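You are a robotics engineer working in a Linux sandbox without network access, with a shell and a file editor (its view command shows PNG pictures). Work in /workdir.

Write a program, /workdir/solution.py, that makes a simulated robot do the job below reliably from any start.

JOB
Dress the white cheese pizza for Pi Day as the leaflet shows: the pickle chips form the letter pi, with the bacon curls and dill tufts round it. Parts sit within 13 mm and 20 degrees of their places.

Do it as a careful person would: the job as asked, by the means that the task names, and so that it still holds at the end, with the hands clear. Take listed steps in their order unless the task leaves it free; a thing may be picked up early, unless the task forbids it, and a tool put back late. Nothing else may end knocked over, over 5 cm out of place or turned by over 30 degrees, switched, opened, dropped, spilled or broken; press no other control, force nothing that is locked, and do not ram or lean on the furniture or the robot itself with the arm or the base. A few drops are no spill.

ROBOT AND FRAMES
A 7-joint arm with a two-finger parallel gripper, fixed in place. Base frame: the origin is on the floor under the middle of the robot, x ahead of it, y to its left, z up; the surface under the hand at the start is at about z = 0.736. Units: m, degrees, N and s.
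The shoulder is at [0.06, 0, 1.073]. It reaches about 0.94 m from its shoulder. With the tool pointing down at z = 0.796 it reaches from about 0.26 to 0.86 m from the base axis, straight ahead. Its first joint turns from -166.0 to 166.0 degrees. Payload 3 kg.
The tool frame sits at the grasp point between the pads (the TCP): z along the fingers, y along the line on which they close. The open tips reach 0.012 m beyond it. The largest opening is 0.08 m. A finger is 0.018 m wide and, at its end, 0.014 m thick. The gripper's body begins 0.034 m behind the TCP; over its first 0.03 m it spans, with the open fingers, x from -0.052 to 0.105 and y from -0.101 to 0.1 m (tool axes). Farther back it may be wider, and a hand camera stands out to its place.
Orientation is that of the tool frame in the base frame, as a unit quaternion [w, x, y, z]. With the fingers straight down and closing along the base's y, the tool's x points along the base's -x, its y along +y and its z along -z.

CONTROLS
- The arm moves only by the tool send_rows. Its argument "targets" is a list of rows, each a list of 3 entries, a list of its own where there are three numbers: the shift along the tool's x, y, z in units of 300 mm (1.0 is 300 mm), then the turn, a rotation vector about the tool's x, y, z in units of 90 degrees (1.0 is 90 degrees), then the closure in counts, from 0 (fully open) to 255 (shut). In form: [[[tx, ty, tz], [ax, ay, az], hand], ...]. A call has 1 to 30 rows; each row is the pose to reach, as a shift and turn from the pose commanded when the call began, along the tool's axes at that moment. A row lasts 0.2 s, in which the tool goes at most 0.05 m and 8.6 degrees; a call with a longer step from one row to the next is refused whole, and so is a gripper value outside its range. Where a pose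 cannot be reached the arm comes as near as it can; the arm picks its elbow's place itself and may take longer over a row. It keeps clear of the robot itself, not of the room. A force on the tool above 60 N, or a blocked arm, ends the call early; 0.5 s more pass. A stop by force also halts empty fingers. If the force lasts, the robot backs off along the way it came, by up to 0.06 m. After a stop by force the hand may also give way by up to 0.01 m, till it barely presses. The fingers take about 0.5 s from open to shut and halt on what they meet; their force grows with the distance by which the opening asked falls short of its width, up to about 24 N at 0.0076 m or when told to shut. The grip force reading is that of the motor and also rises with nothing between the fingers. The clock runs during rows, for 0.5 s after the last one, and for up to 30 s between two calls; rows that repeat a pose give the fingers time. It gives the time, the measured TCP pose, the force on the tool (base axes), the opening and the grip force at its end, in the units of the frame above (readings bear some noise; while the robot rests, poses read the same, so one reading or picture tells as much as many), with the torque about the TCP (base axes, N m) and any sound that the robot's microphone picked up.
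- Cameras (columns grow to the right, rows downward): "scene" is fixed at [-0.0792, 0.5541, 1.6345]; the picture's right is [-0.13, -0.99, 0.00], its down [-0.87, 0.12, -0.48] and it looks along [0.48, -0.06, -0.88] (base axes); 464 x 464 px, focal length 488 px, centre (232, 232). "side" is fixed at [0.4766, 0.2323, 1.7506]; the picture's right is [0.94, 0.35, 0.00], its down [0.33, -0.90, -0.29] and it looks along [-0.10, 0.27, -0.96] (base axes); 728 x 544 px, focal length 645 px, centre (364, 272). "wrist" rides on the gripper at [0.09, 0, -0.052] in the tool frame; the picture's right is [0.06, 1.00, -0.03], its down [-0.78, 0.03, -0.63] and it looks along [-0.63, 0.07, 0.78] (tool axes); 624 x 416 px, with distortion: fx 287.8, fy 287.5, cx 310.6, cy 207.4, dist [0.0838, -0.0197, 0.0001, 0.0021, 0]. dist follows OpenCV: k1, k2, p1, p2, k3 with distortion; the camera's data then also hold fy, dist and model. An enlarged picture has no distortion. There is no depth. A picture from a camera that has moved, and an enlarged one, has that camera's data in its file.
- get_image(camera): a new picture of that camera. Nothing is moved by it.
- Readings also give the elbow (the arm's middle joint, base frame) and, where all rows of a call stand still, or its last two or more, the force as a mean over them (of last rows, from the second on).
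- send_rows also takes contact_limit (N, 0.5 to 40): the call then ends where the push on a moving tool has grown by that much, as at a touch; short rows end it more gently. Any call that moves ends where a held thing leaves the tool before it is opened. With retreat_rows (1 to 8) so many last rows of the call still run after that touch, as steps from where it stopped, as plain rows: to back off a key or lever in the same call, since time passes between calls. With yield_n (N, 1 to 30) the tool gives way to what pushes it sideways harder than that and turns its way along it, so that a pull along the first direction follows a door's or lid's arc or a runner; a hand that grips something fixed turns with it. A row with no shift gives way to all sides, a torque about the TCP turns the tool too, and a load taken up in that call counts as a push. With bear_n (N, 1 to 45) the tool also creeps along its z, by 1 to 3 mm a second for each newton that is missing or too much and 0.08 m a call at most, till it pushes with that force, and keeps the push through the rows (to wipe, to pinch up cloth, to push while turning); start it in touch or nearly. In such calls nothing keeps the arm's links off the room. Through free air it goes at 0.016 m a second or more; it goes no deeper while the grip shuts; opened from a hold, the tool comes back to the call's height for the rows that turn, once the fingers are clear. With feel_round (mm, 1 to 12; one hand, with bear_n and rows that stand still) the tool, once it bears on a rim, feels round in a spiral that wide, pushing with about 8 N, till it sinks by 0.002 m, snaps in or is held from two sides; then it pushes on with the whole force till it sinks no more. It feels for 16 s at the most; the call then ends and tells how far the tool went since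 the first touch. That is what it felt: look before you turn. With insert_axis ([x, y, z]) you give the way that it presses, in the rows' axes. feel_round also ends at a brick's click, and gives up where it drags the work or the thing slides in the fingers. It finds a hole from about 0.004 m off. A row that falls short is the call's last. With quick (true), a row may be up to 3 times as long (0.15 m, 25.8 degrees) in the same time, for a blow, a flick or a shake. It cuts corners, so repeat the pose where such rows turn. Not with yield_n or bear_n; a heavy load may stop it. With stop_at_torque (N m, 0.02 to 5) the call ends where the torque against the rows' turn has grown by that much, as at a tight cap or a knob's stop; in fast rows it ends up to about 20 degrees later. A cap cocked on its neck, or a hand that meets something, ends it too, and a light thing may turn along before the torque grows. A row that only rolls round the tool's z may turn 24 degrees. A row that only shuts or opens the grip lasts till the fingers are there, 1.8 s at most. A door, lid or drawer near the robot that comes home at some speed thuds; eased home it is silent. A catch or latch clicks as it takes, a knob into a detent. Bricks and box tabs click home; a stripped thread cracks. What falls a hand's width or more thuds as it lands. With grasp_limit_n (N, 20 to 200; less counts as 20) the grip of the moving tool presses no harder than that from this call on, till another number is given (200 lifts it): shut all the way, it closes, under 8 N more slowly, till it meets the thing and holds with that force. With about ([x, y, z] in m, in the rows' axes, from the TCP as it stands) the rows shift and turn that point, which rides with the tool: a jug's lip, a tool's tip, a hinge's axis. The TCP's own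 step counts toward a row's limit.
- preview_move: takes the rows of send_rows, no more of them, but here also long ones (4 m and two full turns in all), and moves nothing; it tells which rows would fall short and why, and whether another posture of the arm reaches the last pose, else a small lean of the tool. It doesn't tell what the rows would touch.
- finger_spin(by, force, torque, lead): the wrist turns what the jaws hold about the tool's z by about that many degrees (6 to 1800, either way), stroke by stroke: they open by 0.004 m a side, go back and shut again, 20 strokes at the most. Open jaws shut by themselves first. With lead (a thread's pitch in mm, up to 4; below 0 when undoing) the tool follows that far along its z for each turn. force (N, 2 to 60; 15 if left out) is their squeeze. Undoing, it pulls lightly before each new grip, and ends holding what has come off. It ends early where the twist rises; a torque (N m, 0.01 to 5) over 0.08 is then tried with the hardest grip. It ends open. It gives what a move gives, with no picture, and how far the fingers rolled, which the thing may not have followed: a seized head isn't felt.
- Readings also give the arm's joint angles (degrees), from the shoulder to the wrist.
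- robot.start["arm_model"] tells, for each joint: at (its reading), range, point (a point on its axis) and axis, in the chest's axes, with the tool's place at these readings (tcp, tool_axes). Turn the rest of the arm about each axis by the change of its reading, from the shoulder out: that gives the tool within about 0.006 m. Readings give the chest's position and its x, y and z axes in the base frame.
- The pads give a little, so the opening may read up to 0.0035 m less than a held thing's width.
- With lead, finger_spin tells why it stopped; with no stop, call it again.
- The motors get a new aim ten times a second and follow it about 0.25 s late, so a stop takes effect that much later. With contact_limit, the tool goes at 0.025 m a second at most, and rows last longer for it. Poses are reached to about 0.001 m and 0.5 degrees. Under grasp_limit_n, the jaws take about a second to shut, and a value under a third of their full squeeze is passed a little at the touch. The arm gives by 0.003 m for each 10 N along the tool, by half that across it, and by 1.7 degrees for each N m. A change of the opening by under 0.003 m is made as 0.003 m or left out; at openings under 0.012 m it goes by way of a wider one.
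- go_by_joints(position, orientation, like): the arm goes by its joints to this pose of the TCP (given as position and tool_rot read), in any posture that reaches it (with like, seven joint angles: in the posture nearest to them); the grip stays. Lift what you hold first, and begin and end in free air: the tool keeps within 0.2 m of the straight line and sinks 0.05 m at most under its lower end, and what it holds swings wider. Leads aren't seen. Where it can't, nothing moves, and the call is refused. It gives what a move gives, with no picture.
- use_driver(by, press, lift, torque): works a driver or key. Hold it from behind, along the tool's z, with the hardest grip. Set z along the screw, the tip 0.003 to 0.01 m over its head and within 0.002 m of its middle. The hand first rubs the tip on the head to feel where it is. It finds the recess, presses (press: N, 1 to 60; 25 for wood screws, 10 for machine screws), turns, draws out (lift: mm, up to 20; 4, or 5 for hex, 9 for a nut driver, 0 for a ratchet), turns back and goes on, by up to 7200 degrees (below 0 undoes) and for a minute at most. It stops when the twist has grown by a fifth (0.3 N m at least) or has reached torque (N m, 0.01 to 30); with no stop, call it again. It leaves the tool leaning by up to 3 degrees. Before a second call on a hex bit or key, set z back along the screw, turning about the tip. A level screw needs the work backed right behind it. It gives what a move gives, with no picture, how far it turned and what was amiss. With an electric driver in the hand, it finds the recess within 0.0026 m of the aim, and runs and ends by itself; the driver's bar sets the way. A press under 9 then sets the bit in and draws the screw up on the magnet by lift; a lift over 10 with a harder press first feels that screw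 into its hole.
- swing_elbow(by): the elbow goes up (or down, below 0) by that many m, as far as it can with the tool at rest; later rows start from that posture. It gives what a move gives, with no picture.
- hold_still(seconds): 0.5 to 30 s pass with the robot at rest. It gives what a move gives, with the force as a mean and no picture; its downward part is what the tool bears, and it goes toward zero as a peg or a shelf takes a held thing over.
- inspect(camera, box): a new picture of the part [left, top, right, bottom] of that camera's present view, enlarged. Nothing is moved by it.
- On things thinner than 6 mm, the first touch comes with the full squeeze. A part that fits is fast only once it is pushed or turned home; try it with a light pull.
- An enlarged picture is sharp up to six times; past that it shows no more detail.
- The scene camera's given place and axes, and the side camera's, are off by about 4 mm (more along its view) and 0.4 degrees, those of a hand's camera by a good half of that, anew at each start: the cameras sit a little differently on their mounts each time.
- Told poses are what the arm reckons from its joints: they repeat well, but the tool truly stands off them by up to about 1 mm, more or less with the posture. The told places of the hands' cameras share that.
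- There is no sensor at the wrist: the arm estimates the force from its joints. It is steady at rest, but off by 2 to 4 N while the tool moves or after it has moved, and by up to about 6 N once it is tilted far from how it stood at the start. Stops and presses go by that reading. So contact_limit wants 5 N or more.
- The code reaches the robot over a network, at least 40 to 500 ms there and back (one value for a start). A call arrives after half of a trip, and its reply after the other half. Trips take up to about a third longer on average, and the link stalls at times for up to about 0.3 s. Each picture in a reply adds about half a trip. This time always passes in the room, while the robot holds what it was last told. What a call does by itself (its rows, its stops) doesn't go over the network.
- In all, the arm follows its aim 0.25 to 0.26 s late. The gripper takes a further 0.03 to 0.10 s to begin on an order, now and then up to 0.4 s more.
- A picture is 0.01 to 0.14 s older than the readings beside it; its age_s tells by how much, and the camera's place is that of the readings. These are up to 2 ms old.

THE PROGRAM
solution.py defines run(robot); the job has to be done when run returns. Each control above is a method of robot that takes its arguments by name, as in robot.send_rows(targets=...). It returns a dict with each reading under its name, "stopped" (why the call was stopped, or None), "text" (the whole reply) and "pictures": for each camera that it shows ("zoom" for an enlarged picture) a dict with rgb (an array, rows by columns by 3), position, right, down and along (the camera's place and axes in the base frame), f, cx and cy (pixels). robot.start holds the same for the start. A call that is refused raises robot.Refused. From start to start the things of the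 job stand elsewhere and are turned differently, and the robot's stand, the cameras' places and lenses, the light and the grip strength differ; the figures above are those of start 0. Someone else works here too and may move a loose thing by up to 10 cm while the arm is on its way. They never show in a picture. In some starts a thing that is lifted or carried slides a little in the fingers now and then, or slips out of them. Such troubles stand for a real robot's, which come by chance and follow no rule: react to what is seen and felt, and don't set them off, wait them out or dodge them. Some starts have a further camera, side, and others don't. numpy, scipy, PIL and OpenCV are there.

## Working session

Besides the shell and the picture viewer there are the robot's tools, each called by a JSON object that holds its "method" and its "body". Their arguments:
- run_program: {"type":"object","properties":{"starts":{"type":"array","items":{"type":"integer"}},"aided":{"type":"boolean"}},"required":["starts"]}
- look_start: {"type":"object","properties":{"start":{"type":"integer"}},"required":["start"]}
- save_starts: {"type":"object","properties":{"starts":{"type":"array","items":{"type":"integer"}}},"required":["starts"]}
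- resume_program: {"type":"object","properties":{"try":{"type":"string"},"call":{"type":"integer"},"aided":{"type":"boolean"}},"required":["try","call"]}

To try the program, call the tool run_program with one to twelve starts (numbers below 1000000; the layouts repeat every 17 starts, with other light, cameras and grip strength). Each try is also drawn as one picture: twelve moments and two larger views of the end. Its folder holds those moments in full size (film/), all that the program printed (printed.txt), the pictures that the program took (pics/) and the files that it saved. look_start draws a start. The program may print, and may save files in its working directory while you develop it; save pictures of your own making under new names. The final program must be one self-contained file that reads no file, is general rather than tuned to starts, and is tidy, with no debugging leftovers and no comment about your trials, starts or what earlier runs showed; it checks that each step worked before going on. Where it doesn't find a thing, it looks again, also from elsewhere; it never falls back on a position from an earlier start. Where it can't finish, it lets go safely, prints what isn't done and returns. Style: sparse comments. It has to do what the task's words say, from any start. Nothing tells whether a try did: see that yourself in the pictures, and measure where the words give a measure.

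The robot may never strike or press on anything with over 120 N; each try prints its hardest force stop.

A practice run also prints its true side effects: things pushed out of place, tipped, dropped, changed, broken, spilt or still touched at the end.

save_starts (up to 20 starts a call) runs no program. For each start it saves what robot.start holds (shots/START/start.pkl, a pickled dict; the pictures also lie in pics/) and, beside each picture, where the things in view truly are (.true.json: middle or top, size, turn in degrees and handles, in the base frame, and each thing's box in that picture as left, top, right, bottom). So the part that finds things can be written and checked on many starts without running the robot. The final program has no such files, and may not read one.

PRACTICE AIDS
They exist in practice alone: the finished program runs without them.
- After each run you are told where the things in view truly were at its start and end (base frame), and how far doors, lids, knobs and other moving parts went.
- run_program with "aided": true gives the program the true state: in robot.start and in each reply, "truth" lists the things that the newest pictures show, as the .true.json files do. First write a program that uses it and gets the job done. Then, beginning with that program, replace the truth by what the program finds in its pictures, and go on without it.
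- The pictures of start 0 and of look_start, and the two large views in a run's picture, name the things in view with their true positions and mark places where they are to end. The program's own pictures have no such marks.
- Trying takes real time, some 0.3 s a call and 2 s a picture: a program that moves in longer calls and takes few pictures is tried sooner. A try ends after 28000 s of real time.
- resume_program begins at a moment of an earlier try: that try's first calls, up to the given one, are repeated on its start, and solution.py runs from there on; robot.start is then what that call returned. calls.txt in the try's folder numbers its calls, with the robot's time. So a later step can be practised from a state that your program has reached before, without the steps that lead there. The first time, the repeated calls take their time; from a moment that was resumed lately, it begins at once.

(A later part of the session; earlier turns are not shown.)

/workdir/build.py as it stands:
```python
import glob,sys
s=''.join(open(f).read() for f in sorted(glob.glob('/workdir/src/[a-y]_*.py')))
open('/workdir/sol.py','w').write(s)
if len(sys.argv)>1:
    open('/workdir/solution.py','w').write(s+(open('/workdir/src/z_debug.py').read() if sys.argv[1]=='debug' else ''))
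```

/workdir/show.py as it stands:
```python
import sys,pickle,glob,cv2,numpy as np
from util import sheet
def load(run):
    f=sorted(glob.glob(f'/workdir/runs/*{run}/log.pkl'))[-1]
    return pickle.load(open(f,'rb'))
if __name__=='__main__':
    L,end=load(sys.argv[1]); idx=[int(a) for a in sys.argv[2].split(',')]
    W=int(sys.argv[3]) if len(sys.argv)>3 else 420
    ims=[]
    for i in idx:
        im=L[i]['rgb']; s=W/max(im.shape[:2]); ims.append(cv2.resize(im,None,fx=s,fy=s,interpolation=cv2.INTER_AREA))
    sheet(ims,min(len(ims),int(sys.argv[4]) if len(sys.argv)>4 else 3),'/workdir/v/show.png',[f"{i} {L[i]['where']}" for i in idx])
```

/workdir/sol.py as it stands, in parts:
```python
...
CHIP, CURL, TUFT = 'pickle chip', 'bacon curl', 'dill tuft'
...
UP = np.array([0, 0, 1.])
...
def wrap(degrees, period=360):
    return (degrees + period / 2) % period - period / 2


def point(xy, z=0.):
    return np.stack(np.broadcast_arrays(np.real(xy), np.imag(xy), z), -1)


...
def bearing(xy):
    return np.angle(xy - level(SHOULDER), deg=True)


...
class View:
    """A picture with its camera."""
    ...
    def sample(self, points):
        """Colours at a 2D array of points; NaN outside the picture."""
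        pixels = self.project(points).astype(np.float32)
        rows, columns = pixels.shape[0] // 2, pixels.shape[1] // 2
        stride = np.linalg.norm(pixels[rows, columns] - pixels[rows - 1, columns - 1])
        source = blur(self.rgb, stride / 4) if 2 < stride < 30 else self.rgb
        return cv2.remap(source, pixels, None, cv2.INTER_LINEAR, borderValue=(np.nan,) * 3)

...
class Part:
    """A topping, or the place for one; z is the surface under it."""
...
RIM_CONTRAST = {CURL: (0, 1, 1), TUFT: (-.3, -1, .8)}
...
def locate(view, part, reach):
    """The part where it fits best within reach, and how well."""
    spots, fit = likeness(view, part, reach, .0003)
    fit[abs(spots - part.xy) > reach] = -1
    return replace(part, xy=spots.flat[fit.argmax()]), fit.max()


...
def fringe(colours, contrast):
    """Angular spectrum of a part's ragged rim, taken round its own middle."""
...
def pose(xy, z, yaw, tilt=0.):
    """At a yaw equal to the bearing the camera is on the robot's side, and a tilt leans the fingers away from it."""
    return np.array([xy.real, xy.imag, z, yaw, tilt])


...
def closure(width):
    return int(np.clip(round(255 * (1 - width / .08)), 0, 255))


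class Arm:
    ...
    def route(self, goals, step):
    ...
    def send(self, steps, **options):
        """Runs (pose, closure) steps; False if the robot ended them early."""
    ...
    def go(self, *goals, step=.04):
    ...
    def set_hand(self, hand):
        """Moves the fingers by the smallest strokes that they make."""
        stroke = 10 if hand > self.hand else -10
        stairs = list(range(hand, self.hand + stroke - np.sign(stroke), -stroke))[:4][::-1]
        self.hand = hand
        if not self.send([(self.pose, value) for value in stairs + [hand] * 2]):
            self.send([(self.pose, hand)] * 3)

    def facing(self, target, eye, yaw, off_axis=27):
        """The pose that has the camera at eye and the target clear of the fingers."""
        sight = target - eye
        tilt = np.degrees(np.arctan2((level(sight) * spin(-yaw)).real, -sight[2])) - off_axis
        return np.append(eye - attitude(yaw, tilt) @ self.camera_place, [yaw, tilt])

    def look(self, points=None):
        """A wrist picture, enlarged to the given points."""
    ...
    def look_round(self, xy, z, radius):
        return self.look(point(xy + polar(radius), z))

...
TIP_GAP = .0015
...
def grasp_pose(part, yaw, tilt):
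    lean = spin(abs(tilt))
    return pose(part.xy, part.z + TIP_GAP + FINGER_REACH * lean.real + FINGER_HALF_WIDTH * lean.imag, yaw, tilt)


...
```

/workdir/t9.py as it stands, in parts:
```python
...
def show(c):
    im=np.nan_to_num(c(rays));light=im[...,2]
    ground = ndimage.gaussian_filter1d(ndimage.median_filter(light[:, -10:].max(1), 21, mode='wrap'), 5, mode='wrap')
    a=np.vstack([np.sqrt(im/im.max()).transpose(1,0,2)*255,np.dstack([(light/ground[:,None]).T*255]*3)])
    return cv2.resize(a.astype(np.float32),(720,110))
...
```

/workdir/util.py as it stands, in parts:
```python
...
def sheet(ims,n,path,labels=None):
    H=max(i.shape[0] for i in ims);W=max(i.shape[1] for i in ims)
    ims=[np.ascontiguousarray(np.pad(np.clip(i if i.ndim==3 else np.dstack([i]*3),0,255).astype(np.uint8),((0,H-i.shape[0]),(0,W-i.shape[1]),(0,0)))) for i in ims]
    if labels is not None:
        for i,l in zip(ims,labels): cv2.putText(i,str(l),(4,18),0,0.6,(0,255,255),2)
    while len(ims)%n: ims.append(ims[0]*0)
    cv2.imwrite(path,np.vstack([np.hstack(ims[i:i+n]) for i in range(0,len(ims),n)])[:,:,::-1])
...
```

View /workdir/v/show.png

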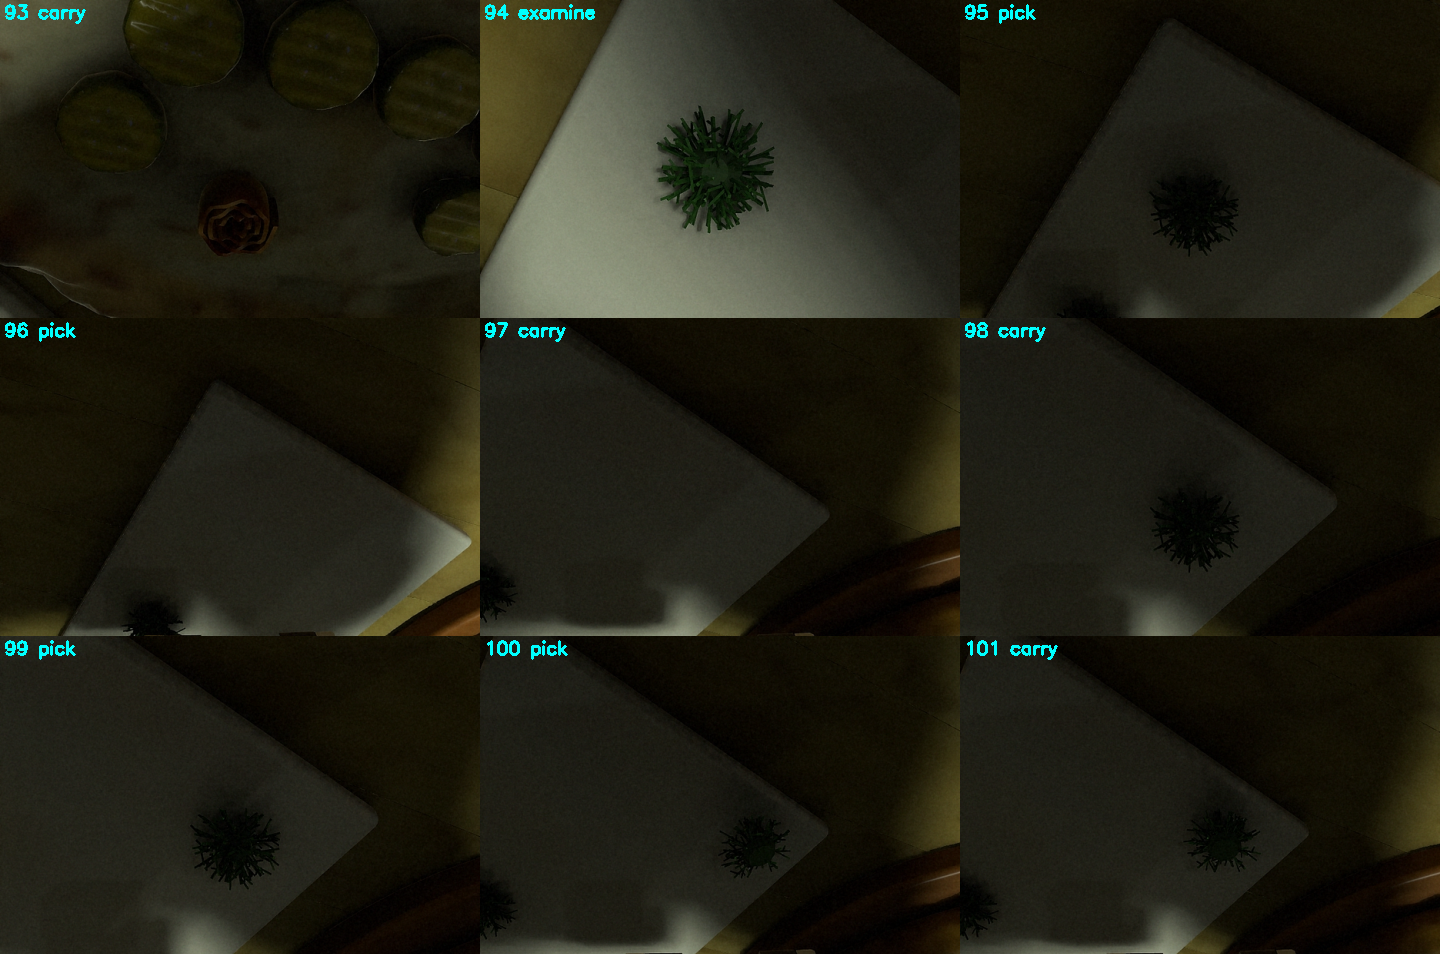

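```bash
cd /workdir && python - <<'E'
from show import load
L,end=load('017_start33')
for i in (93,94,95,96,97,98,99,100,101):
    t=L[i]['truth']
    print(i,type(t),len(t))
    th=t['things'] if isinstance(t,dict) else t
    for x in th:
        if 'dill' in x['name']: print('   ',x)
print(L[93]['truth'])
E
grep -h -B1 -A25 'dill' shots/*/pics/*.true.json | head -60; grep -n "set_hand" runs/017_start33/trace.txt | cut -c1-60 | awk 'NR%2==1'
```

```text
93 <class 'list'> 16
94 <class 'list'> 16
95 <class 'list'> 16
96 <class 'list'> 16
97 <class 'list'> 16
98 <class 'list'> 16
99 <class 'list'> 16
100 <class 'list'> 16
101 <class 'list'> 16
[{'name': 'pickle chip', 'centre': [0.474, 0.56, 0.766], 'size': [0.027, 0.027, 0.009], 'yaw': -7.0, 'tilt': 0, 'foot_top_z': [0.762, 0.771]}, {'name': 'pickle chip', 'centre': [0.473, 0.527, 0.766], 'size': [0.027, 0.027, 0.009], 'yaw': -8.0, 'tilt': 0, 'foot_top_z': [0.762, 0.771]}, {'name': 'pickle chip', 'centre': [0.505, 0.555, 0.766], 'size': [0.027, 0.027, 0.009], 'yaw': 174.0, 'tilt': 0, 'foot_top_z': [0.762, 0.771]}, {'name': 'pickle chip', 'centre': [0.538, 0.553, 0.766], 'size': [0.027, 0.027, 0.009], 'yaw': 174.0, 'tilt': 0, 'foot_top_z': [0.762, 0.771]}, {'name': 'pickle chip', 'centre': [0.53, 0.52, 0.766], 'size': [0.027, 0.027, 0.009], 'yaw': 172.0, 'tilt': 0, 'foot_top_z': [0.762, 0.771]}, {'name': 'pickle chip', 'centre': [0.443, 0.563, 0.766], 'size': [0.027, 0.027, 0.009], 'yaw': -7.0, 'tilt': 0, 'foot_top_z': [0.762, 0.771]}, {'name': 'pickle chip', 'centre': [0.569, 0.547, 0.766], 'size': [0.027, 0.027, 0.009], 'yaw': -6.0, 'tilt': 0, 'foot_top_z': [0.762, 0.771]}, {'name': 'pickle chip', 'centre': [0.468, 0.494, 0.766], 'size': [0.027, 0.027, 0.009], 'yaw': 173.0, 'tilt': 0, 'foot_top_z': [0.762, 0.771]}, {'name':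 'pickle chip', 'centre': [0.526, 0.489, 0.766], 'size': [0.027, 0.027, 0.009], 'yaw': 176.0, 'tilt': 0, 'foot_top_z': [0.762, 0.771]}, {'name': 'pickle chip', 'centre': [0.526, 0.457, 0.766], 'size': [0.027, 0.027, 0.009], 'yaw': 171.0, 'tilt': 0, 'foot_top_z': [0.762, 0.771]}, {'name': 'pickle chip', 'centre': [0.42, 0.541, 0.766], 'size': [0.027, 0.027, 0.009], 'yaw': -7.0, 'tilt': 0, 'foot_top_z': [0.762, 0.771]}, {'name': 'pickle chip', 'centre': [0.456, 0.466, 0.766], 'size': [0.027, 0.027, 0.009], 'yaw': 175.0, 'tilt': 0, 'foot_top_z': [0.762, 0.771]}, {'name': 'pickle chip', 'centre': [0.555, 0.442, 0.766], 'size': [0.027, 0.027, 0.009], 'yaw': 174.0, 'tilt': 0, 'foot_top_z': [0.762, 0.771]}, {'name': 'bacon curl', 'centre': [0.427, 0.483, 0.769], 'size': [0.023, 0.023, 0.014], 'yaw': -6.0, 'tilt': 0, 'foot_top_z': [0.762, 0.775]}, {'name': 'bacon curl', 'centre': [0.512, 0.592, 0.769], 'size': [0.023, 0.023, 0.014], 'yaw': -5.0, 'tilt': 0, 'foot_top_z': [0.762, 0.775]}, {'name': 'bacon curl', 'centre': [0.577, 0.478, 0.769], 'size': [0.023, 0.023, 0.014], 'yaw': -6.0, 'tilt': 0, 'foot_top_z': [0.762, 0.775]}]
14:    #47 set_hand w25.5/25.1 f2.6 F[ 1. -0.  1.] q[ 64  38
23:    #60 set_hand w25.3/25.1 f3.1 F[ 1. -0.  1.] q[ 78  39
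32:    #73 set_hand w24.8/25.1 f0.3 F[ 1. -0.  1.] q[ 61  44
41:    #86 set_hand w24.9/25.1 f0.7 F[-0.  1.  2.] q[ 82  44
50:    #99 set_hand w25.2/25.1 f1.5 F[-0. -0. -1.] q[ 75  44
59:    #112 set_hand w25.1/25.1 f0.5 F[ 1.  0. -0.] q[ 62  4
68:    #125 set_hand w25.2/25.1 f1.0 F[2. 1. 2.] q[ 63  50  
77:    #138 set_hand w25.2/25.1 f1.5 F[0. 1. 2.] q[ 77  52  
86:    #151 set_hand w25.5/25.1 f1.2 F[ 0. -0.  1.] q[ 60  5
95:    #164 set_hand w25.0/25.1 f9.5 F[0. 1. 0.] q[ 69  54  
104:    #177 set_hand w25.2/25.1 f0.5 F[-0.  0.  2.] q[ 63  
109:    #185 set_hand w32.3/32.0 f0.1 F[1. 0. 0.] q[  34   4
118:    #198 set_hand w31.7/32.0 f0.1 F[0. 1. 0.] q[ 47  38 
130:    #217 set_hand w32.0/32.0 f0.0 F[ 1. -0.  0.] q[ 34  
142:    #232 set_hand w28.3/28.2 f0.1 F[ 1. -0.  1.] q[ 39  
154:    #247 set_hand w28.3/28.2 f0.1 F[1. 1. 1.] q[ 49  58 
166:    #262 set_hand w28.4/28.2 f0.0 F[1. 1. 1.] q[ 26  42 
176:    #275 set_hand w28.3/28.2 f0.1 F[ 0. -0.  0.] q[ 53  
188:    #290 set_hand w27.4/27.3 f0.2 F[1. 1. 1.] q[ 32  43 
```

```bash
cd /workdir && sed -n 274,284p runs/017_start33/calls.txt | cut -c1-200; python - <<'E'
from show import load
L,end=load('017_start33')
print(end['mount'],end['board_z'],end['pizza'])
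for p in end['parts']: print(p)
for p in end['places'][-6:]: print(p)
E
```

```text
274 410.9 s send_rows
275 412.4 s send_rows
276 414.3 s send_rows
277 414.5 s inspect
278 417.0 s send_rows
279 417.2 s inspect
280 419.0 s send_rows
281 419.2 s inspect
282 421.3 s send_rows
283 423.4 s send_rows
284 425.4 s send_rows
[ 3.31733981e-03 -2.06989730e-03 -9.32328142e-04 -2.81525354e-03
 -8.77899907e-05 -5.39854682e-04] 0.7415499999999999 {'xy': np.complex128(0.4997+0.5112j), 'z': np.float64(0.7627499999999999), 'radius': np.float64(0.14855156371306596), 'turn': 353.0}
{'kind': 'pickle chip', 'xy': np.complex128(0.5553764989231283+0.4429949260453392j), 'z': np.float64(0.7627499999999999), 'radius': np.float64(0.013774977068020684), 'turn': np.float64(-7.0)}
{'kind': 'pickle chip', 'xy': np.complex128(0.4423982107025303+0.563524334370206j), 'z': np.float64(0.7627499999999999), 'radius': np.float64(0.013719987212778872), 'turn': np.float64(173.0)}
{'kind': 'pickle chip', 'xy': np.complex128(0.41922873017488177+0.5420937007750075j), 'z': np.float64(0.7627499999999999), 'radius': np.float64(0.013719987212778872), 'turn': np.float64(172.99999999999997)}
{'kind': 'pickle chip', 'xy': np.complex128(0.47357666396303055+0.5599758775105858j), 'z': np.float64(0.7627499999999999), 'radius': np.float64(0.013719987212778872), 'turn': np.float64(172.99999999999997)}
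{'kind': 'pickle chip', 'xy': np.complex128(0.5261888304908025+0.4572556103716756j), 'z': np.float64(0.7627499999999999), 'radius': np.float64(0.013719987212778872), 'turn': np.float64(173.0)}
{'kind': 'pickle chip', 'xy': np.complex128(0.568828216713675+0.548242968552862j), 'z': np.float64(0.7627499999999999), 'radius': np.float64(0.013719987212778872), 'turn': np.float64(173.0)}
{'kind': 'pickle chip', 'xy': np.complex128(0.5380205307633102+0.5515745895398878j), 'z': np.float64(0.7627499999999999), 'radius': np.float64(0.013719987212778872), 'turn': np.float64(-7.0)}
{'kind': 'pickle chip', 'xy': np.complex128(0.52852494489842+0.5190011280728876j), 'z': np.float64(0.7627499999999999), 'radius': np.float64(0.013719987212778872), 'turn': np.float64(173.0)}
{'kind': 'pickle chip', 'xy': np.complex128(0.525305068798624+0.48774704253425544j), 'z': np.float64(0.7627499999999999), 'radius': np.float64(0.013719987212778872), 'turn': np.float64(-7.0)}
{'kind': 'pickle chip', 'xy': np.complex128(0.46711595322559785+0.49337066433421856j), 'z': np.float64(0.7627499999999999), 'radius': np.float64(0.013719987212778872), 'turn': np.float64(173.0)}
{'kind': 'pickle chip', 'xy': np.complex128(0.5041747961270004+0.5555231280420712j), 'z': np.float64(0.7627499999999999), 'radius': np.float64(0.013719987212778872), 'turn': np.float64(173.0)}
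{'kind': 'pickle chip', 'xy': np.complex128(0.45504773928729814+0.46475011859148113j), 'z': np.float64(0.7627499999999999), 'radius': np.float64(0.013719987212778872), 'turn': np.float64(-7.0)}
{'kind': 'pickle chip', 'xy': np.complex128(0.47323904015563956+0.5241196516149249j), 'z': np.float64(0.7627499999999999), 'radius': np.float64(0.013719987212778872), 'turn': np.float64(173.0)}
{'kind': 'bacon curl', 'xy': np.complex128(0.5112154060445724+0.5954106645207466j), 'z': np.float64(0.7627499999999999), 'radius': np.float64(0.011184541148377187), 'turn': np.float64(353.0)}
{'kind': 'bacon curl', 'xy': np.complex128(0.4266126413251614+0.4847162634224572j), 'z': np.float64(0.7627499999999999), 'radius': np.float64(0.011184541148377187), 'turn': np.float64(-7.0)}
{'kind': 'bacon curl', 'xy': np.complex128(0.5780621715543328+0.4794871000445548j), 'z': np.float64(0.7627499999999999), 'radius': np.float64(0.011184541148377187), 'turn': np.float64(-7.000000000000057)}
{'kind': 'dill tuft', 'xy': np.complex128(0.7139030979356736+0.3183428787417968j), 'z': np.float64(0.7415499999999999), 'radius': np.float64(0.012356797272815377), 'turn': None}
{'kind': 'dill tuft', 'xy': np.complex128(0.6094811191759081+0.3152452530093749j), 'z': np.float64(0.7415499999999999), 'radius': np.float64(0.012356797272815377), 'turn': np.float64(163.91693163640588)}
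{'kind': 'dill tuft', 'xy': np.complex128(0.7712030979356737+0.3654428787417968j), 'z': np.float64(0.7415499999999999), 'radius': np.float64(0.012356797272815377), 'turn': None}
{'kind': 'bacon curl', 'xy': np.complex128(0.42541264132516143+0.48351626342245724j), 'z': np.float64(0.7627499999999999), 'radius': np.float64(0.011184541148377187), 'turn': 353.0}
{'kind': 'bacon curl', 'xy': np.complex128(0.5103154060445724+0.5939106645207467j), 'z': np.float64(0.7627499999999999), 'radius': np.float64(0.011184541148377187), 'turn': 353.0}
{'kind': 'bacon curl', 'xy': np.complex128(0.5780621715543328+0.4791871000445548j), 'z': np.float64(0.7627499999999999), 'radius': np.float64(0.011184541148377187), 'turn': 353.0}
{'kind': 'dill tuft', 'xy': np.complex128(0.5515985757369415+0.5825325869482972j), 'z': np.float64(0.7627499999999999), 'radius': np.float64(0.012356797272815377), 'turn': 353.0}
{'kind': 'dill tuft', 'xy': np.complex128(0.46708617578574074+0.5928710678358665j), 'z': np.float64(0.7627499999999999), 'radius': np.float64(0.012356797272815377), 'turn': 353.0}
{'kind': 'dill tuft', 'xy': np.complex128(0.4878474307987343+0.42861826879429643j), 'z': np.float64(0.7627499999999999), 'radius': np.float64(0.012356797272815377), 'turn': 353.0}
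```

```bash
cd /workdir && cat > x_grip.py <<'E'

import pickle
def run(robot):
    r0 = dict(robot.hold_still(seconds=.5)); r0['pictures'] = robot.get_image(camera='wrist')['pictures']
    class R: 
        start = r0; Refused = robot.Refused
        def __getattr__(s, n): return getattr(robot, n)
    arm = Arm(R()); arm.mount[:] = [3.31733981e-03,-2.06989730e-03,-9.32328142e-04,-2.81525354e-03,-8.77899907e-05,-5.39854682e-04]
    part = Part(TUFT, .6569+.2778j, .74155, .012357)
    arm.hand = closure(.034)
    LOG = []
    for yaw in (70, 40, 10, -20, -50):
        at = grasp_pose(part, yaw, 0)
        arm.go(at + [0, 0, .047, 0, 0])
        part, fit = locate(arm.look_round(part.xy, part.z, .06), part, .012)
        arm.go(at, step=.01)
        out = []
        for w in (22, 21, 20.4, 19.8, 19.2, 18.5, 17.5, 16.5):
            arm.set_hand(closure(w / 1000))
            a = arm.reply
            b = robot.hold_still(seconds=1)
            out.append(f"{80*(1-arm.hand/255):.1f}:{a['width']*1e3:.1f}/{a['grip_force']} {b['width']*1e3:.1f}/{b['grip_force']}")
            if b['grip_force'] > 4.5:
                break
            arm.set_hand(closure(.03))
        arm.go(at + [0, 0, .047, 0, 0], step=.01)
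        v = arm.look_round(part.xy, arm.pose[2] - .008, .03)
        LOG.append(dict(rgb=v.rgb.astype(np.uint8), where=str(yaw), eye=v.eye, axes=v.axes, focal=v.focal, centre=v.centre, pose=arm.pose))
        out.append(f"up {arm.reply['width']*1e3:.1f}/{arm.reply['grip_force']}")
        arm.go(at + [0, 0, .0007, 0, 0], step=.008)
        arm.set_hand(closure(.034))
        arm.go(at + [0, 0, .047, 0, 0], step=.01)
        print(yaw, round(fit, 2), ' | '.join(out))
    pickle.dump((LOG, {}), open('log.pkl', 'wb'))
E
python build.py; cat sol.py x_grip.py > solution.py
```

```text
(no output)
```

{"method": "resume_program", "body": {"try": "017_start33", "call": 279}}

```text
start 33: the program crashed; ended at 582 s after 102 calls; force stops 0; side effects: pi dill is still touched; picture: runs/018_start33/film.png
truly, at the start (base frame, m): pickle chip middle [0.238, 0.563, 0.745], turned -24.0 degrees; pickle chip middle [0.189, 0.588, 0.745], turned -72.0 degrees; pickle chip middle [0.144, 0.614, 0.745], turned 168.0 degrees; pickle chip middle [0.101, 0.641, 0.745], turned -126.0 degrees; pickle chip middle [0.264, 0.61, 0.745], turned 113.0 degrees; pickle chip middle [0.219, 0.634, 0.745], turned -32.0 degrees; pickle chip middle [0.172, 0.66, 0.745], turned -10.0 degrees; pickle chip middle [0.126, 0.69, 0.745], turned 173.0 degrees; pickle chip middle [0.292, 0.656, 0.745], turned -128.0 degrees; pickle chip middle [0.246, 0.682, 0.745], turned 157.0 degrees; pickle chip middle [0.198, 0.706, 0.745], turned -29.0 degrees; pickle chip middle [0.152, 0.734, 0.745], turned -93.0 degrees; pickle chip middle [0.318, 0.701, 0.745], turned -156.0 degrees; bacon curl middle [0.622, 0.307, 0.748], turned 3.0 degrees; bacon curl middle [0.659, 0.348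, 0.748], turned -53.0 degrees; bacon curl middle [0.731, 0.418, 0.748], turned 8.0 degrees
truly, at the end (base frame, m): pickle chip middle [0.474, 0.56, 0.766], turned -7.0 degrees; pickle chip middle [0.473, 0.527, 0.766], turned -8.0 degrees; pickle chip middle [0.505, 0.555, 0.766], turned 174.0 degrees; pickle chip middle [0.538, 0.553, 0.766], turned 174.0 degrees; pickle chip middle [0.53, 0.52, 0.766], turned 172.0 degrees; pickle chip middle [0.443, 0.563, 0.766], turned -7.0 degrees; pickle chip middle [0.569, 0.547, 0.766], turned -6.0 degrees; pickle chip middle [0.468, 0.494, 0.766], turned 173.0 degrees; pickle chip middle [0.526, 0.489, 0.766], turned 176.0 degrees; pickle chip middle [0.526, 0.457, 0.766], turned 171.0 degrees; pickle chip middle [0.42, 0.541, 0.766], turned -7.0 degrees; pickle chip middle [0.456, 0.466, 0.766], turned 175.0 degrees; pickle chip middle [0.555, 0.442, 0.766], turned 174.0 degrees; bacon curl middle [0.427, 0.483, 0.769], turned -6.0 degrees; bacon curl middle [0.512, 0.592, 0.769], turned -5.0 degrees; bacon curl middle [0.577, 0.478, 0.769], turned -6.0 degrees
70 0.87 22.0:22.3/0.2 22.3/0.0 | 21.0:21.2/0.1 21.2/0.0 | 20.4:20.5/0.0 20.5/0.0 | 19.8:19.6/0.0 19.6/0.1 | 19.1:18.6/0.1 18.6/0.1 | 18.5:18.6/0.2 18.6/0.1 | 17.6:17.6/0.1 17.6/0.0 | 16.6:16.5/0.0 16.5/0.0 | up 30.5/0.1
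40 0.73 22.0:22.2/0.0 22.2/0.0 | 21.0:21.1/0.1 21.1/0.0 | 20.4:20.4/0.0 20.4/0.0 | 19.8:19.8/0.1 19.8/0.0 | 19.1:19.4/0.0 19.4/0.1 | 18.5:18.4/0.0 18.4/0.0 | 17.6:17.3/0.2 17.3/0.1 | 16.6:16.3/0.1 16.3/0.1 | up 30.2/0.1
10 0.68 22.0:21.5/0.1 21.5/0.0 | 21.0:20.5/0.0 20.5/0.0 | 20.4:20.5/0.1 20.5/0.1 | 19.8:20.1/0.0 20.1/0.1 | 19.1:19.0/0.1 19.0/0.2 | 18.5:18.0/0.1 18.0/0.1 | 17.6:17.9/0.1 17.9/0.2 | 16.6:17.0/0.1 17.0/0.1 | up 30.1/0.0
Traceback (most recent call last):
  File "solution.py", line 1172, in run
    arm.go(at, step=.01)
    ~~~~~~^^^^^^^^^^^^^^
  File "solution.py", line 601, in go
    raise Trouble('the hand met something')
<run_path>.Trouble: the hand met something
```

```bash
cd /workdir && ls runs/018_start33/pics | grep png | tail -12; python - <<'E'
import glob,cv2
from util import sheet
fs=sorted(glob.glob('/workdir/runs/018_start33/pics/*.png'))[-8:]
ims=[]
for f in fs:
    im=cv2.imread(f)[:,:,::-1]; s=380/max(im.shape[:2]); im=cv2.resize(im,None,fx=s,fy=s,interpolation=cv2.INTER_AREA)
    ims.append(255*(im/255.)**.55)
sheet(ims,4,'v/show.png',[f.split('/')[-1] for f in fs])
E
```

```text
319_zoom.png
321_wrist.png
323_zoom.png
352_zoom.png
357_zoom.png
386_zoom.png
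392_zoom.png
420_zoom.png
425_zoom.png
```

View /workdir/v/show.png

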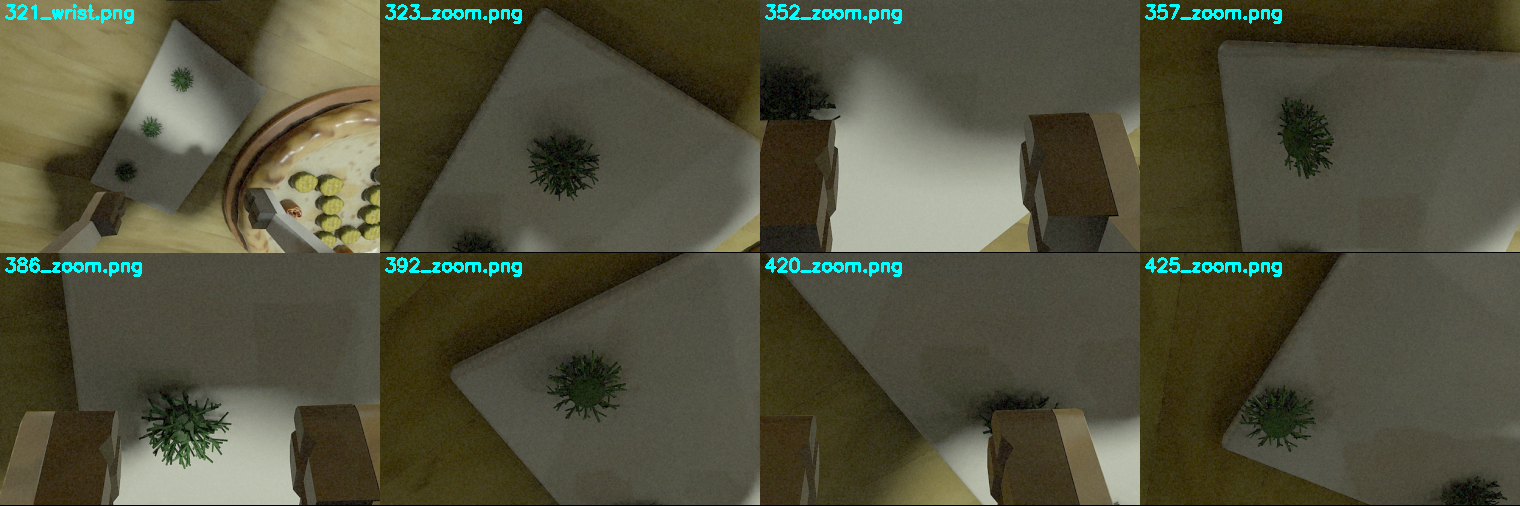

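```bash
cd /workdir && grep -rl "dill" runs/*/printed.txt shots/*/pics/*.json start0/pics/*.json 2>/dev/null | head; grep -rh -o ".\{0,40\}dill.\{0,160\}" runs/*/printed.txt | head -5; cat runs/008_start10/printed.txt runs/009_start10/printed.txt | cut -c1-250 | head -40
cat > x_head.py <<'E'

import pickle
LOG = []
def setup(robot):
    r0 = dict(robot.hold_still(seconds=.5)); r0['pictures'] = robot.get_image(camera='wrist')['pictures']
    class R: 
        start = r0; Refused = robot.Refused
        def __getattr__(s, n): return getattr(robot, n)
    arm = Arm(R()); arm.mount[:] = [3.31733981e-03,-2.06989730e-03,-9.32328142e-04,-2.81525354e-03,-8.77899907e-05,-5.39854682e-04]
    return arm
def shot(arm, name):
    v = arm.look(arm.pose[:3] + np.array([[0, y, z] for y in (-.024, .024) for z in (-.012, .024)]) @ arm.axes.T)
    LOG.append(dict(rgb=v.rgb.astype(np.uint8), where=f"{name} {arm.reply['width']*1e3:.1f}/{arm.reply['grip_force']}", eye=v.eye, axes=v.axes, focal=v.focal, centre=v.centre, pose=arm.pose))
    pickle.dump((LOG, {}), open('log.pkl', 'wb'))
E
cat > x_grip.py <<'E'
def run(robot):
    arm = setup(robot)
    part = Part(TUFT, .6569+.2778j, .74155, .012357)
    arm.hand = closure(.034)
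    at = grasp_pose(part, 70, 0)
    arm.go(at + [0, 0, .047, 0, 0])
    part, fit = locate(arm.look_round(part.xy, part.z, .06), part, .012)
    at = grasp_pose(part, 70, 0)
    arm.go(at, step=.01)
    shot(arm, 'open')
    for w in (26, 25, 24, 23, 22, 21, 20, 19):
        arm.set_hand(closure(w / 1000))
        shot(arm, str(w))
        arm.set_hand(closure(.031))
    arm.go(at + [0, 0, .047, 0, 0], step=.01)
E
cat sol.py x_head.py x_grip.py > solution.py
sed -i 's/im=L\[i\]\[.rgb.\];/im=L[i]["rgb"]; im=(255*np.clip(im\/np.percentile(im,99),0,1)**.6).astype(np.uint8) if len(sys.argv)>5 else im;/' show.py
```

```text
runs/008_start10/printed.txt
runs/017_start33/printed.txt
dill [0.8824, 0.2559, 0.7669] [-0.9, -2.1, -2.0] [-0.8, -1.97, -1.98] w 0.0454 0.0 None
dill 0.032 [0.8824, 0.2559, 0.7669] [-0.6, -2.2, -2.0] [-0.8, -2.25, -2.06] w 0.0322 0.0 None
dill 0.028 [0.8824, 0.2559, 0.7669] [-0.9, -2.2, -2.2] [-0.8, -2.26, -2.08] w 0.0283 0.0 None
dill 0.024 [0.8824, 0.2559, 0.7669] [-1.0, -2.4, -2.2] [-0.79, -2.28, -2.07] w 0.0244 0.1 None
dill 0.020 [0.8824, 0.2559, 0.7669] [-0.9, -2.3, -2.3] [-0.8, -2.28, -2.08] w 0.0224 5.1 None
above [0.349, 0.5982, 0.7703] [-0.4, -0.6, -0.1] [-0.49, -0.64, -0.06] w 0.0 17.9 None
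go [0.3485 0.598  0.756 ] 64 0 err [0.3 0.  5.9] [46.5, 48.5, 19.2, 97.3, -23.5, 38.2, 14.3] stopped in row 19: the force on the tool changed by as much as was asked; the commanded pose now lies on the row's line, as far along as the tool got
clock: 11.2
position: [0.3488, 0.598, 0.7619]
tool_rot: [0.0, -0.531, 0.848, 0.0]
contact_force: [-1.3, -1.7, 0.7]
torque: [0.29, -0.05, -0.1]
width: 0.0
grip_force: 18.1
joint angles: [46.5, 48.5, 19.2, 97.3, -23.5, 38.2, 14.3]
elbow: [0.239, 0.228, 1.2239]
joints allow a turn about the tool's z of: [150.0, -240.0]
chest position: [0.0001, -0.0002, 1.073]
chest axes: [[1.0, 0.0, 0.0], [0.0, 1.0, 0.0], [0.0, 0.0, 1.0]]
stopped in row 19: the force on the tool changed by as much as was asked; the commanded pose now lies on the row's line, as far along as the tool got
['stopped', 'text', 'clock', 'position', 'tool_rot', 'contact_force', 'torque', 'width', 'grip_force', 'joint angles', 'elbow', "joints allow a turn about the tool's z of", 'chest position', 'chest axes', 'stopped in row 19', 'truth', 'pictures']
still [0.3489, 0.5981, 0.7619] [-0.9, -1.4, 0.0] [-1.03, -1.35, 0.23] w 0.0 18.4 None
up10 [0.3487, 0.5977, 0.7715] [-0.8, -1.1, -0.2] [-0.65, -0.87, -0.11] w 0.0 17.9 None
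open 0.0400 [0.3393, 0.5612, 0.7638] [-0.4, -0.5, 1.3] None w 0.04 0.0 None
shut 0.0270 [0.3394, 0.5612, 0.764] [-0.3, -0.6, 1.4] [-0.3, -0.52, 1.39] w 0.0274 1.4 None
lift [0.3388, 0.561, 0.8738] [-0.2, -1.5, -1.0] None w 0.0274 1.3 None
go [0.5775 0.3414 0.77  ] 40 0 err [-0.4  0.7 13.1] [21.6, 38.6, 11.8, 109.9, -13.9, 32.8, 2.9] stopped in row 22: the force on the tool changed by as much as was asked; the commanded pose now lies on the row's line, as far along as the tool got
down [0.5771, 0.3421, 0.7831] [-1.0, -0.3, -0.4] None w 0.0274 0.3 stopped in row 22: the force on the tool changed by as much as was asked; the commanded pose now lies on the row's line, as far along as the tool got
rel [0.5768, 0.3423, 0.7831] [-1.8, 0.9, -0.9] [-1.71, 0.77, -0.63] w 0.0333 0.1 None
open 0.0400 [0.3091, 0.6077, 0.7641] [0.1, 0.0, 0.9] None w 0.0395 0.1 None
shut 0.0260 [0.3091, 0.6077, 0.7642] [-0.1, 0.0, 1.0] [0.03, -0.02, 1.01] w 0.0249 1.3 None
lift [0.3093, 0.6074, 0.8743] [0.5, 0.3, 0.1] None w 0.0249 1.5 None
go [0.5488 0.376  0.865 ] 40 0 err [ 0.1 -1.2 -0.2] [22.9, 28.6, 15.0, 112.5, -10.6, 40.3, 4.7] None
go [0.5488 0.376  0.77  ] 40 0 err [ 0.6 -0.2 13. ] [25.2, 38.3, 12.2, 110.6, -13.9, 32.5, 6.9] stopped in row 21: the force on the tool changed by as much as was asked; the commanded pose now lies on the row's line, as far along as the tool got
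down [0.5494, 0.3758, 0.783] [-1.1, -1.4, -0.6] None w 0.0249 1.7 stopped in row 21: the force on the tool changed by as much as was asked; the commanded pose now lies on the row's line, as far along as the tool got
rel [0.5494, 0.3759, 0.7831] [-0.6, -0.9, -0.1] [-0.64, -1.03, -0.29] w 0.033 0.1 None
open 0.0400 [0.282, 0.6551, 0.7644] [-2.5, -1.0, -0.1] None w 0.04 0.1 None
shut 0.0240 [0.2821, 0.655, 0.7643] [-2.4, -1.2, -0.1] [-2.46, -1.21, -0.05] w 0.026 4.9 None
lift [0.2824, 0.6549, 0.8746] [0.2, -1.2, -0.7] None w 0.026 4.4 None
go [0.52   0.4107 0.77  ] 40 0 err [-0.6  0.1 14. ] [29.4, 38.1, 12.3, 110.9, -14.4, 32.3, 11.7] stopped in row 20: the force on the tool changed by as much as was asked; the commanded pose now lies on the row's line, as far along as the tool got
down [0.5194, 0.4108, 0.784] [-0.1, -1.6, 0.9] None w 0.026 4.5 stopped in row 20: the force on the tool changed by as much as was asked; the commanded pose now lies on the row's line, as far along as the tool got
rel [0.5194, 0.4109, 0.784] [-0.1, -1.6, 0.7] [-0.18, -1.5, 0.67] w 0.033 0.0 None
open 0.0360 [0.7573, 0.2018, 0.7639] [-0.8, -1.7, 1.3] None w 0.0361 0.1 None
shut 0.0220 [0.7573, 0.2017, 0.7639] [-0.8, -1.7, 1.2] [-0.84, -1.73, 1.3] w 0.0232 3.2 None
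lift [0.7573, 0.2014, 0.8736] [-0.4, -2.2, -0.6] None w 0.0232 2.7 None
```

{"method": "resume_program", "body": {"try": "017_start33", "call": 279}}

```text
start 33: the program ran to its end; ended at 451 s after 31 calls; force stops 0; side effects: none; picture: runs/019_start33/film.png
truly, at the start (base frame, m): pickle chip middle [0.238, 0.563, 0.745], turned -24.0 degrees; pickle chip middle [0.189, 0.588, 0.745], turned -72.0 degrees; pickle chip middle [0.144, 0.614, 0.745], turned 168.0 degrees; pickle chip middle [0.101, 0.641, 0.745], turned -126.0 degrees; pickle chip middle [0.264, 0.61, 0.745], turned 113.0 degrees; pickle chip middle [0.219, 0.634, 0.745], turned -32.0 degrees; pickle chip middle [0.172, 0.66, 0.745], turned -10.0 degrees; pickle chip middle [0.126, 0.69, 0.745], turned 173.0 degrees; pickle chip middle [0.292, 0.656, 0.745], turned -128.0 degrees; pickle chip middle [0.246, 0.682, 0.745], turned 157.0 degrees; pickle chip middle [0.198, 0.706, 0.745], turned -29.0 degrees; pickle chip middle [0.152, 0.734, 0.745], turned -93.0 degrees; pickle chip middle [0.318, 0.701, 0.745], turned -156.0 degrees; bacon curl middle [0.622, 0.307, 0.748], turned 3.0 degrees; bacon curl middle [0.659, 0.348, 0.748], turned -53.0 degrees; bacon curl middle [0.731, 0.418, 0.748], turned 8.0 degrees
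truly, at the end (base frame, m): pickle chip middle [0.474, 0.56, 0.766], turned -7.0 degrees; pickle chip middle [0.473, 0.527, 0.766], turned -8.0 degrees; pickle chip middle [0.505, 0.555, 0.766], turned 174.0 degrees; pickle chip middle [0.538, 0.553, 0.766], turned 174.0 degrees; pickle chip middle [0.53, 0.52, 0.766], turned 172.0 degrees; pickle chip middle [0.443, 0.563, 0.766], turned -7.0 degrees; pickle chip middle [0.569, 0.547, 0.766], turned -6.0 degrees; pickle chip middle [0.468, 0.494, 0.766], turned 173.0 degrees; pickle chip middle [0.526, 0.489, 0.766], turned 176.0 degrees; pickle chip middle [0.526, 0.457, 0.766], turned 171.0 degrees; pickle chip middle [0.42, 0.541, 0.766], turned -7.0 degrees; pickle chip middle [0.456, 0.466, 0.766], turned 175.0 degrees; pickle chip middle [0.555, 0.442, 0.766], turned 174.0 degrees; bacon curl middle [0.427, 0.483, 0.769], turned -6.0 degrees; bacon curl middle [0.512, 0.592, 0.769], turned -5.0 degrees; bacon curl middle [0.577, 0.478, 0.769], turned -6.0 degrees
```

```bash
cd /workdir && python show.py 019_start33 0,1,2,3,4,5,6,7,8 520 3 g
```

```text
(no output)
```

View /workdir/v/show.png

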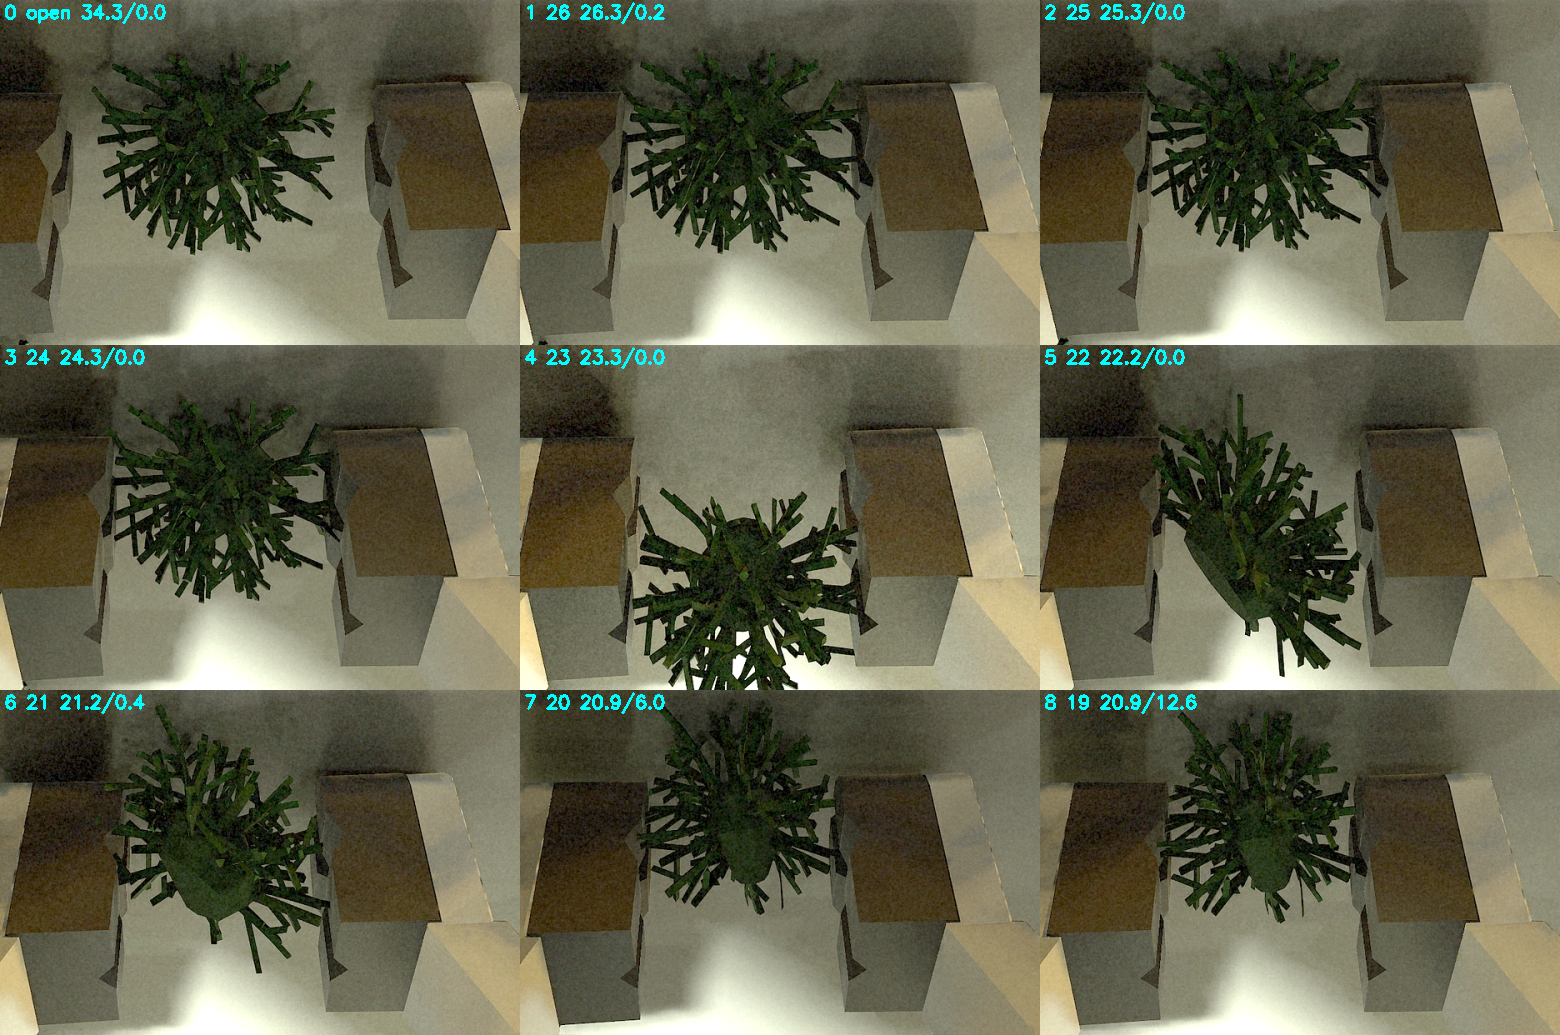

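```bash
cd /workdir && python - <<'E'
import json,glob,collections
c=collections.Counter()
for f in glob.glob('shots/*/pics/*scene.true.json'):
    for t in json.load(open(f))['things']: c[(t['name'],t.get('tilt'))]+=1
print(c)
E
cat >> show.py <<'E'
def view(l,mount):
    import sol
    v=sol.View.__new__(sol.View); v.rgb=l['rgb'].astype(np.float32); v.eye=l['eye']; v.axes=l['axes']; v.focal=l['focal']; v.centre=l['centre']; v.mount=np.array(mount); return v
E
python - <<'E'
import re
s=open('/workdir/show.py').read()
a=s.index("if __name__"); b=s.index("def view(")
open('/workdir/show.py','w').write(s[:a]+s[b:]+s[a:b])
E
ls t*.py; tail -40 t12.py; python -c "
import pickle,sol
from sol import *
p=pickle.load(open('plans.pkl','rb')); print(type(p), list(p)[:20])"
```

```text
Counter({('pickle chip', 0): 741, ('bacon curl', 0): 171})
t1.py
t10.py
t11.py
t12.py
t2.py
t3.py
t4.py
t5.py
t6.py
t7.py
t8.py
t9.py
t_coarse.py
t_dill.py
t_outline.py
t_outline2.py
import util,time,pickle,numpy as np,sol,inspect,sys
from sol import *
M=pickle.load(open('mounts.pkl','rb'));PL=pickle.load(open('plans.pkl','rb'))
S=[]
for s in range(17,33):
    D,info=util.getlog(s);v=View(D['top'][0][1]);v.mount=M[s]
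    S.append((s,v,Pizza(find_pizza(v,info['zc'])[0],info['zc'])))
src=inspect.getsource(sol.fit_pizza)
for k,sig,span,gain in ((4,1,4,2),(8,1,4,2),(16,1,4,2),(8,.6,4,2),(8,.6,2.5,2),(8,.6,4,4),(8,.6,4,6)):
    exec(src.replace(".conj() / 360",f".conj() / 360*(1-np.exp(-(wrap(DEGREES)/{k})**2))[:,None]").replace("), 1, 4)",f"), {sig}, {span})").replace("np.exp(2j * normals)",f"(1+{gain}j*normals)"))
    R=[fit_pizza(v,p,PL[s].outline) for s,v,p in S]
    print(k,sig,span,gain,' '.join(f'{p.turn:.0f}:{l:.2f}' for p,l in R),flush=True)
print(' '.join(f'{p.radius*1e3:.1f}' for p,l in R))
pickle.dump({s[0]:r[0] for s,r in zip(S,R)},open('pizzas.pkl','wb'))
<class 'dict'> [17, 18, 19, 20, 21, 22, 23, 24, 25, 26, 27, 28, 29, 30, 31, 32]
```

```bash
cd /workdir && python - <<'E'
import pickle,sol,numpy as np
from sol import *
from show import load,view
PL=pickle.load(open('plans.pkl','rb'))
ref=np.mean([p.fringes[TUFT] for p in PL.values()],0); ref/=np.linalg.norm(ref)
open('x_ref.py','w').write('\nREF = np.array(%s)\n'%np.round(ref,4).tolist())
L,end=load('017_start33')
for i in (94,95,98,99,100,101):
    v=view(L[i],end['mount']); p=Part(**L[i]['loc']['goal' if i in(98,101) else 'part']); p,fit=locate(v,p,.015)
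    f=fringe(lambda s:v.sample(point(p.xy+p.radius*s,p.z+p.height*.5)),RIM_CONTRAST[TUFT])
    a=np.fft.irfft(f*ref.conj(),360)*180;b=np.fft.irfft(f*ref,360)*180
    print(i,round(fit,2),a.max().round(2),a.argmax(),b.max().round(2))
E
cat > x_grip.py <<'E'
OUT = open('trace.txt', 'w')
def say(*a): print(*a, file=OUT, flush=True)
def top(arm, part):
    arm.hand = 0
    for k in range(3):
        arm.go(arm.facing(part.middle, part.middle + .17 * UP, bearing(part.xy) + 45, 14))
        v = arm.look_round(part.xy, part.z, .05)
        old = part.xy
        part, fit = locate(v, part, .03)
        if abs(part.xy - old) < .012: break
    f = fringe(lambda s: v.sample(point(part.xy + part.radius * s, part.z + part.height * .5)), RIM_CONTRAST[TUFT])
    a = np.fft.irfft(f * REF.conj(), 360) * 180; b = np.fft.irfft(f * REF, 360) * 180
    LOG.append(dict(rgb=v.rgb.astype(np.uint8), where=f'top {a.max():.2f} {b.max():.2f}', eye=v.eye, axes=v.axes, focal=v.focal, centre=v.centre, pose=arm.pose, part=dict(vars(part))))
    part.turn = float(a.argmax())
    return part, fit, a.max(), b.max()
HOME = .655 + .318j
H = np.array([0, 0, .045, 0, 0])
def run(robot):
    arm = setup(robot)
    part = Part(TUFT, .6569+.2778j, .74155, .012357)
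    rng = np.random.default_rng(0)
    part, fit, a, b = top(arm, part)
    for w, gap, d in TRIALS:
        for k in range(25):
            if a > .6 and a > b + .1: break
            arm.hand = closure(.04)
            at = grasp_pose(part, rng.uniform(-20, 160), 0)
            arm.go(at + H); arm.go(at, step=.012)
            for ww in (21, 17.5, 14, 10.5, 7):
                arm.set_hand(closure(ww / 1000))
                if arm.reply['grip_force'] > 1.5: break
            to = grasp_pose(replace(part, xy=HOME), at[3], 0)
            arm.go(at + H / 3, to + H / 3 + [0, 0, .01, 0, rng.choice([-25, 25])], step=.02)
            arm.set_hand(closure(.05))
            arm.go(to + H)
            part, fit, a, b = top(arm, replace(part, xy=HOME))
            say(f'   toss V{len(LOG)-1} fit {fit:.2f} up {a:.2f} down {b:.2f}')
        else:
            return
        yaw = 70 + wrap(part.turn + d - 70, 180)
        at = grasp_pose(part, yaw, 0)
        arm.hand = closure(.034)
        arm.go(at + H)
        part, fit = locate(arm.look_round(part.xy, part.z, .06), part, .012)
        at = grasp_pose(part, yaw, 0) + [0, 0, gap / 1000 - TIP_GAP, 0, 0]
        arm.go(at, step=.01)
        arm.set_hand(closure(w / 1000))
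        shot(arm, f'd{d} w{w}'); s1 = LOG[-1]['where']
        to = np.r_[HOME.real, HOME.imag, at[2:]]
        arm.go(at + H, step=.01); arm.go(to + H + [0, 0, 0, 20, 0], to + H)
        shot(arm, 'up'); s2 = LOG[-1]['where']
        arm.send([(p, arm.hand) for p in arm.route([to + [0, 0, .0007, 0, 0]], .004)], contact_limit=5)
        arm.set_hand(closure(.032))
        arm.go(to + H, step=.01)
        old = part.turn
        part, fit, a, b = top(arm, replace(part, xy=HOME))
        say(f'V{len(LOG)-3} gap {gap} {s1} {s2} -> off {abs(part.xy - HOME)*1e3:.1f} dturn {wrap(part.turn - old):.0f} up {a:.2f} down {b:.2f}')
    pickle.dump((LOG, {}), open('log.pkl', 'wb'))
E
(cat sol.py x_head.py x_ref.py x_grip.py; echo "TRIALS=[(w,1.5,d) for w in (22.5,20.5) for d in range(0,180,15)]") > solution.py
```

```text
94 0.89 0.72 159 0.31
95 0.87 0.23 131 0.27
98 0.87 0.33 266 0.31
99 0.87 0.33 266 0.3
100 0.81 0.39 146 0.37
101 0.81 0.36 165 0.44
```

```bash
cd /workdir && sed -i 's/a > .6 and a > b + .1/a > .52 and a > b + .1/' x_grip.py && (cat sol.py x_head.py x_ref.py x_grip.py; echo "TRIALS=[(w,1.5,d) for w in (22.5,20.5) for d in range(0,180,15)]") > solution.py
```

```text
(no output)
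```

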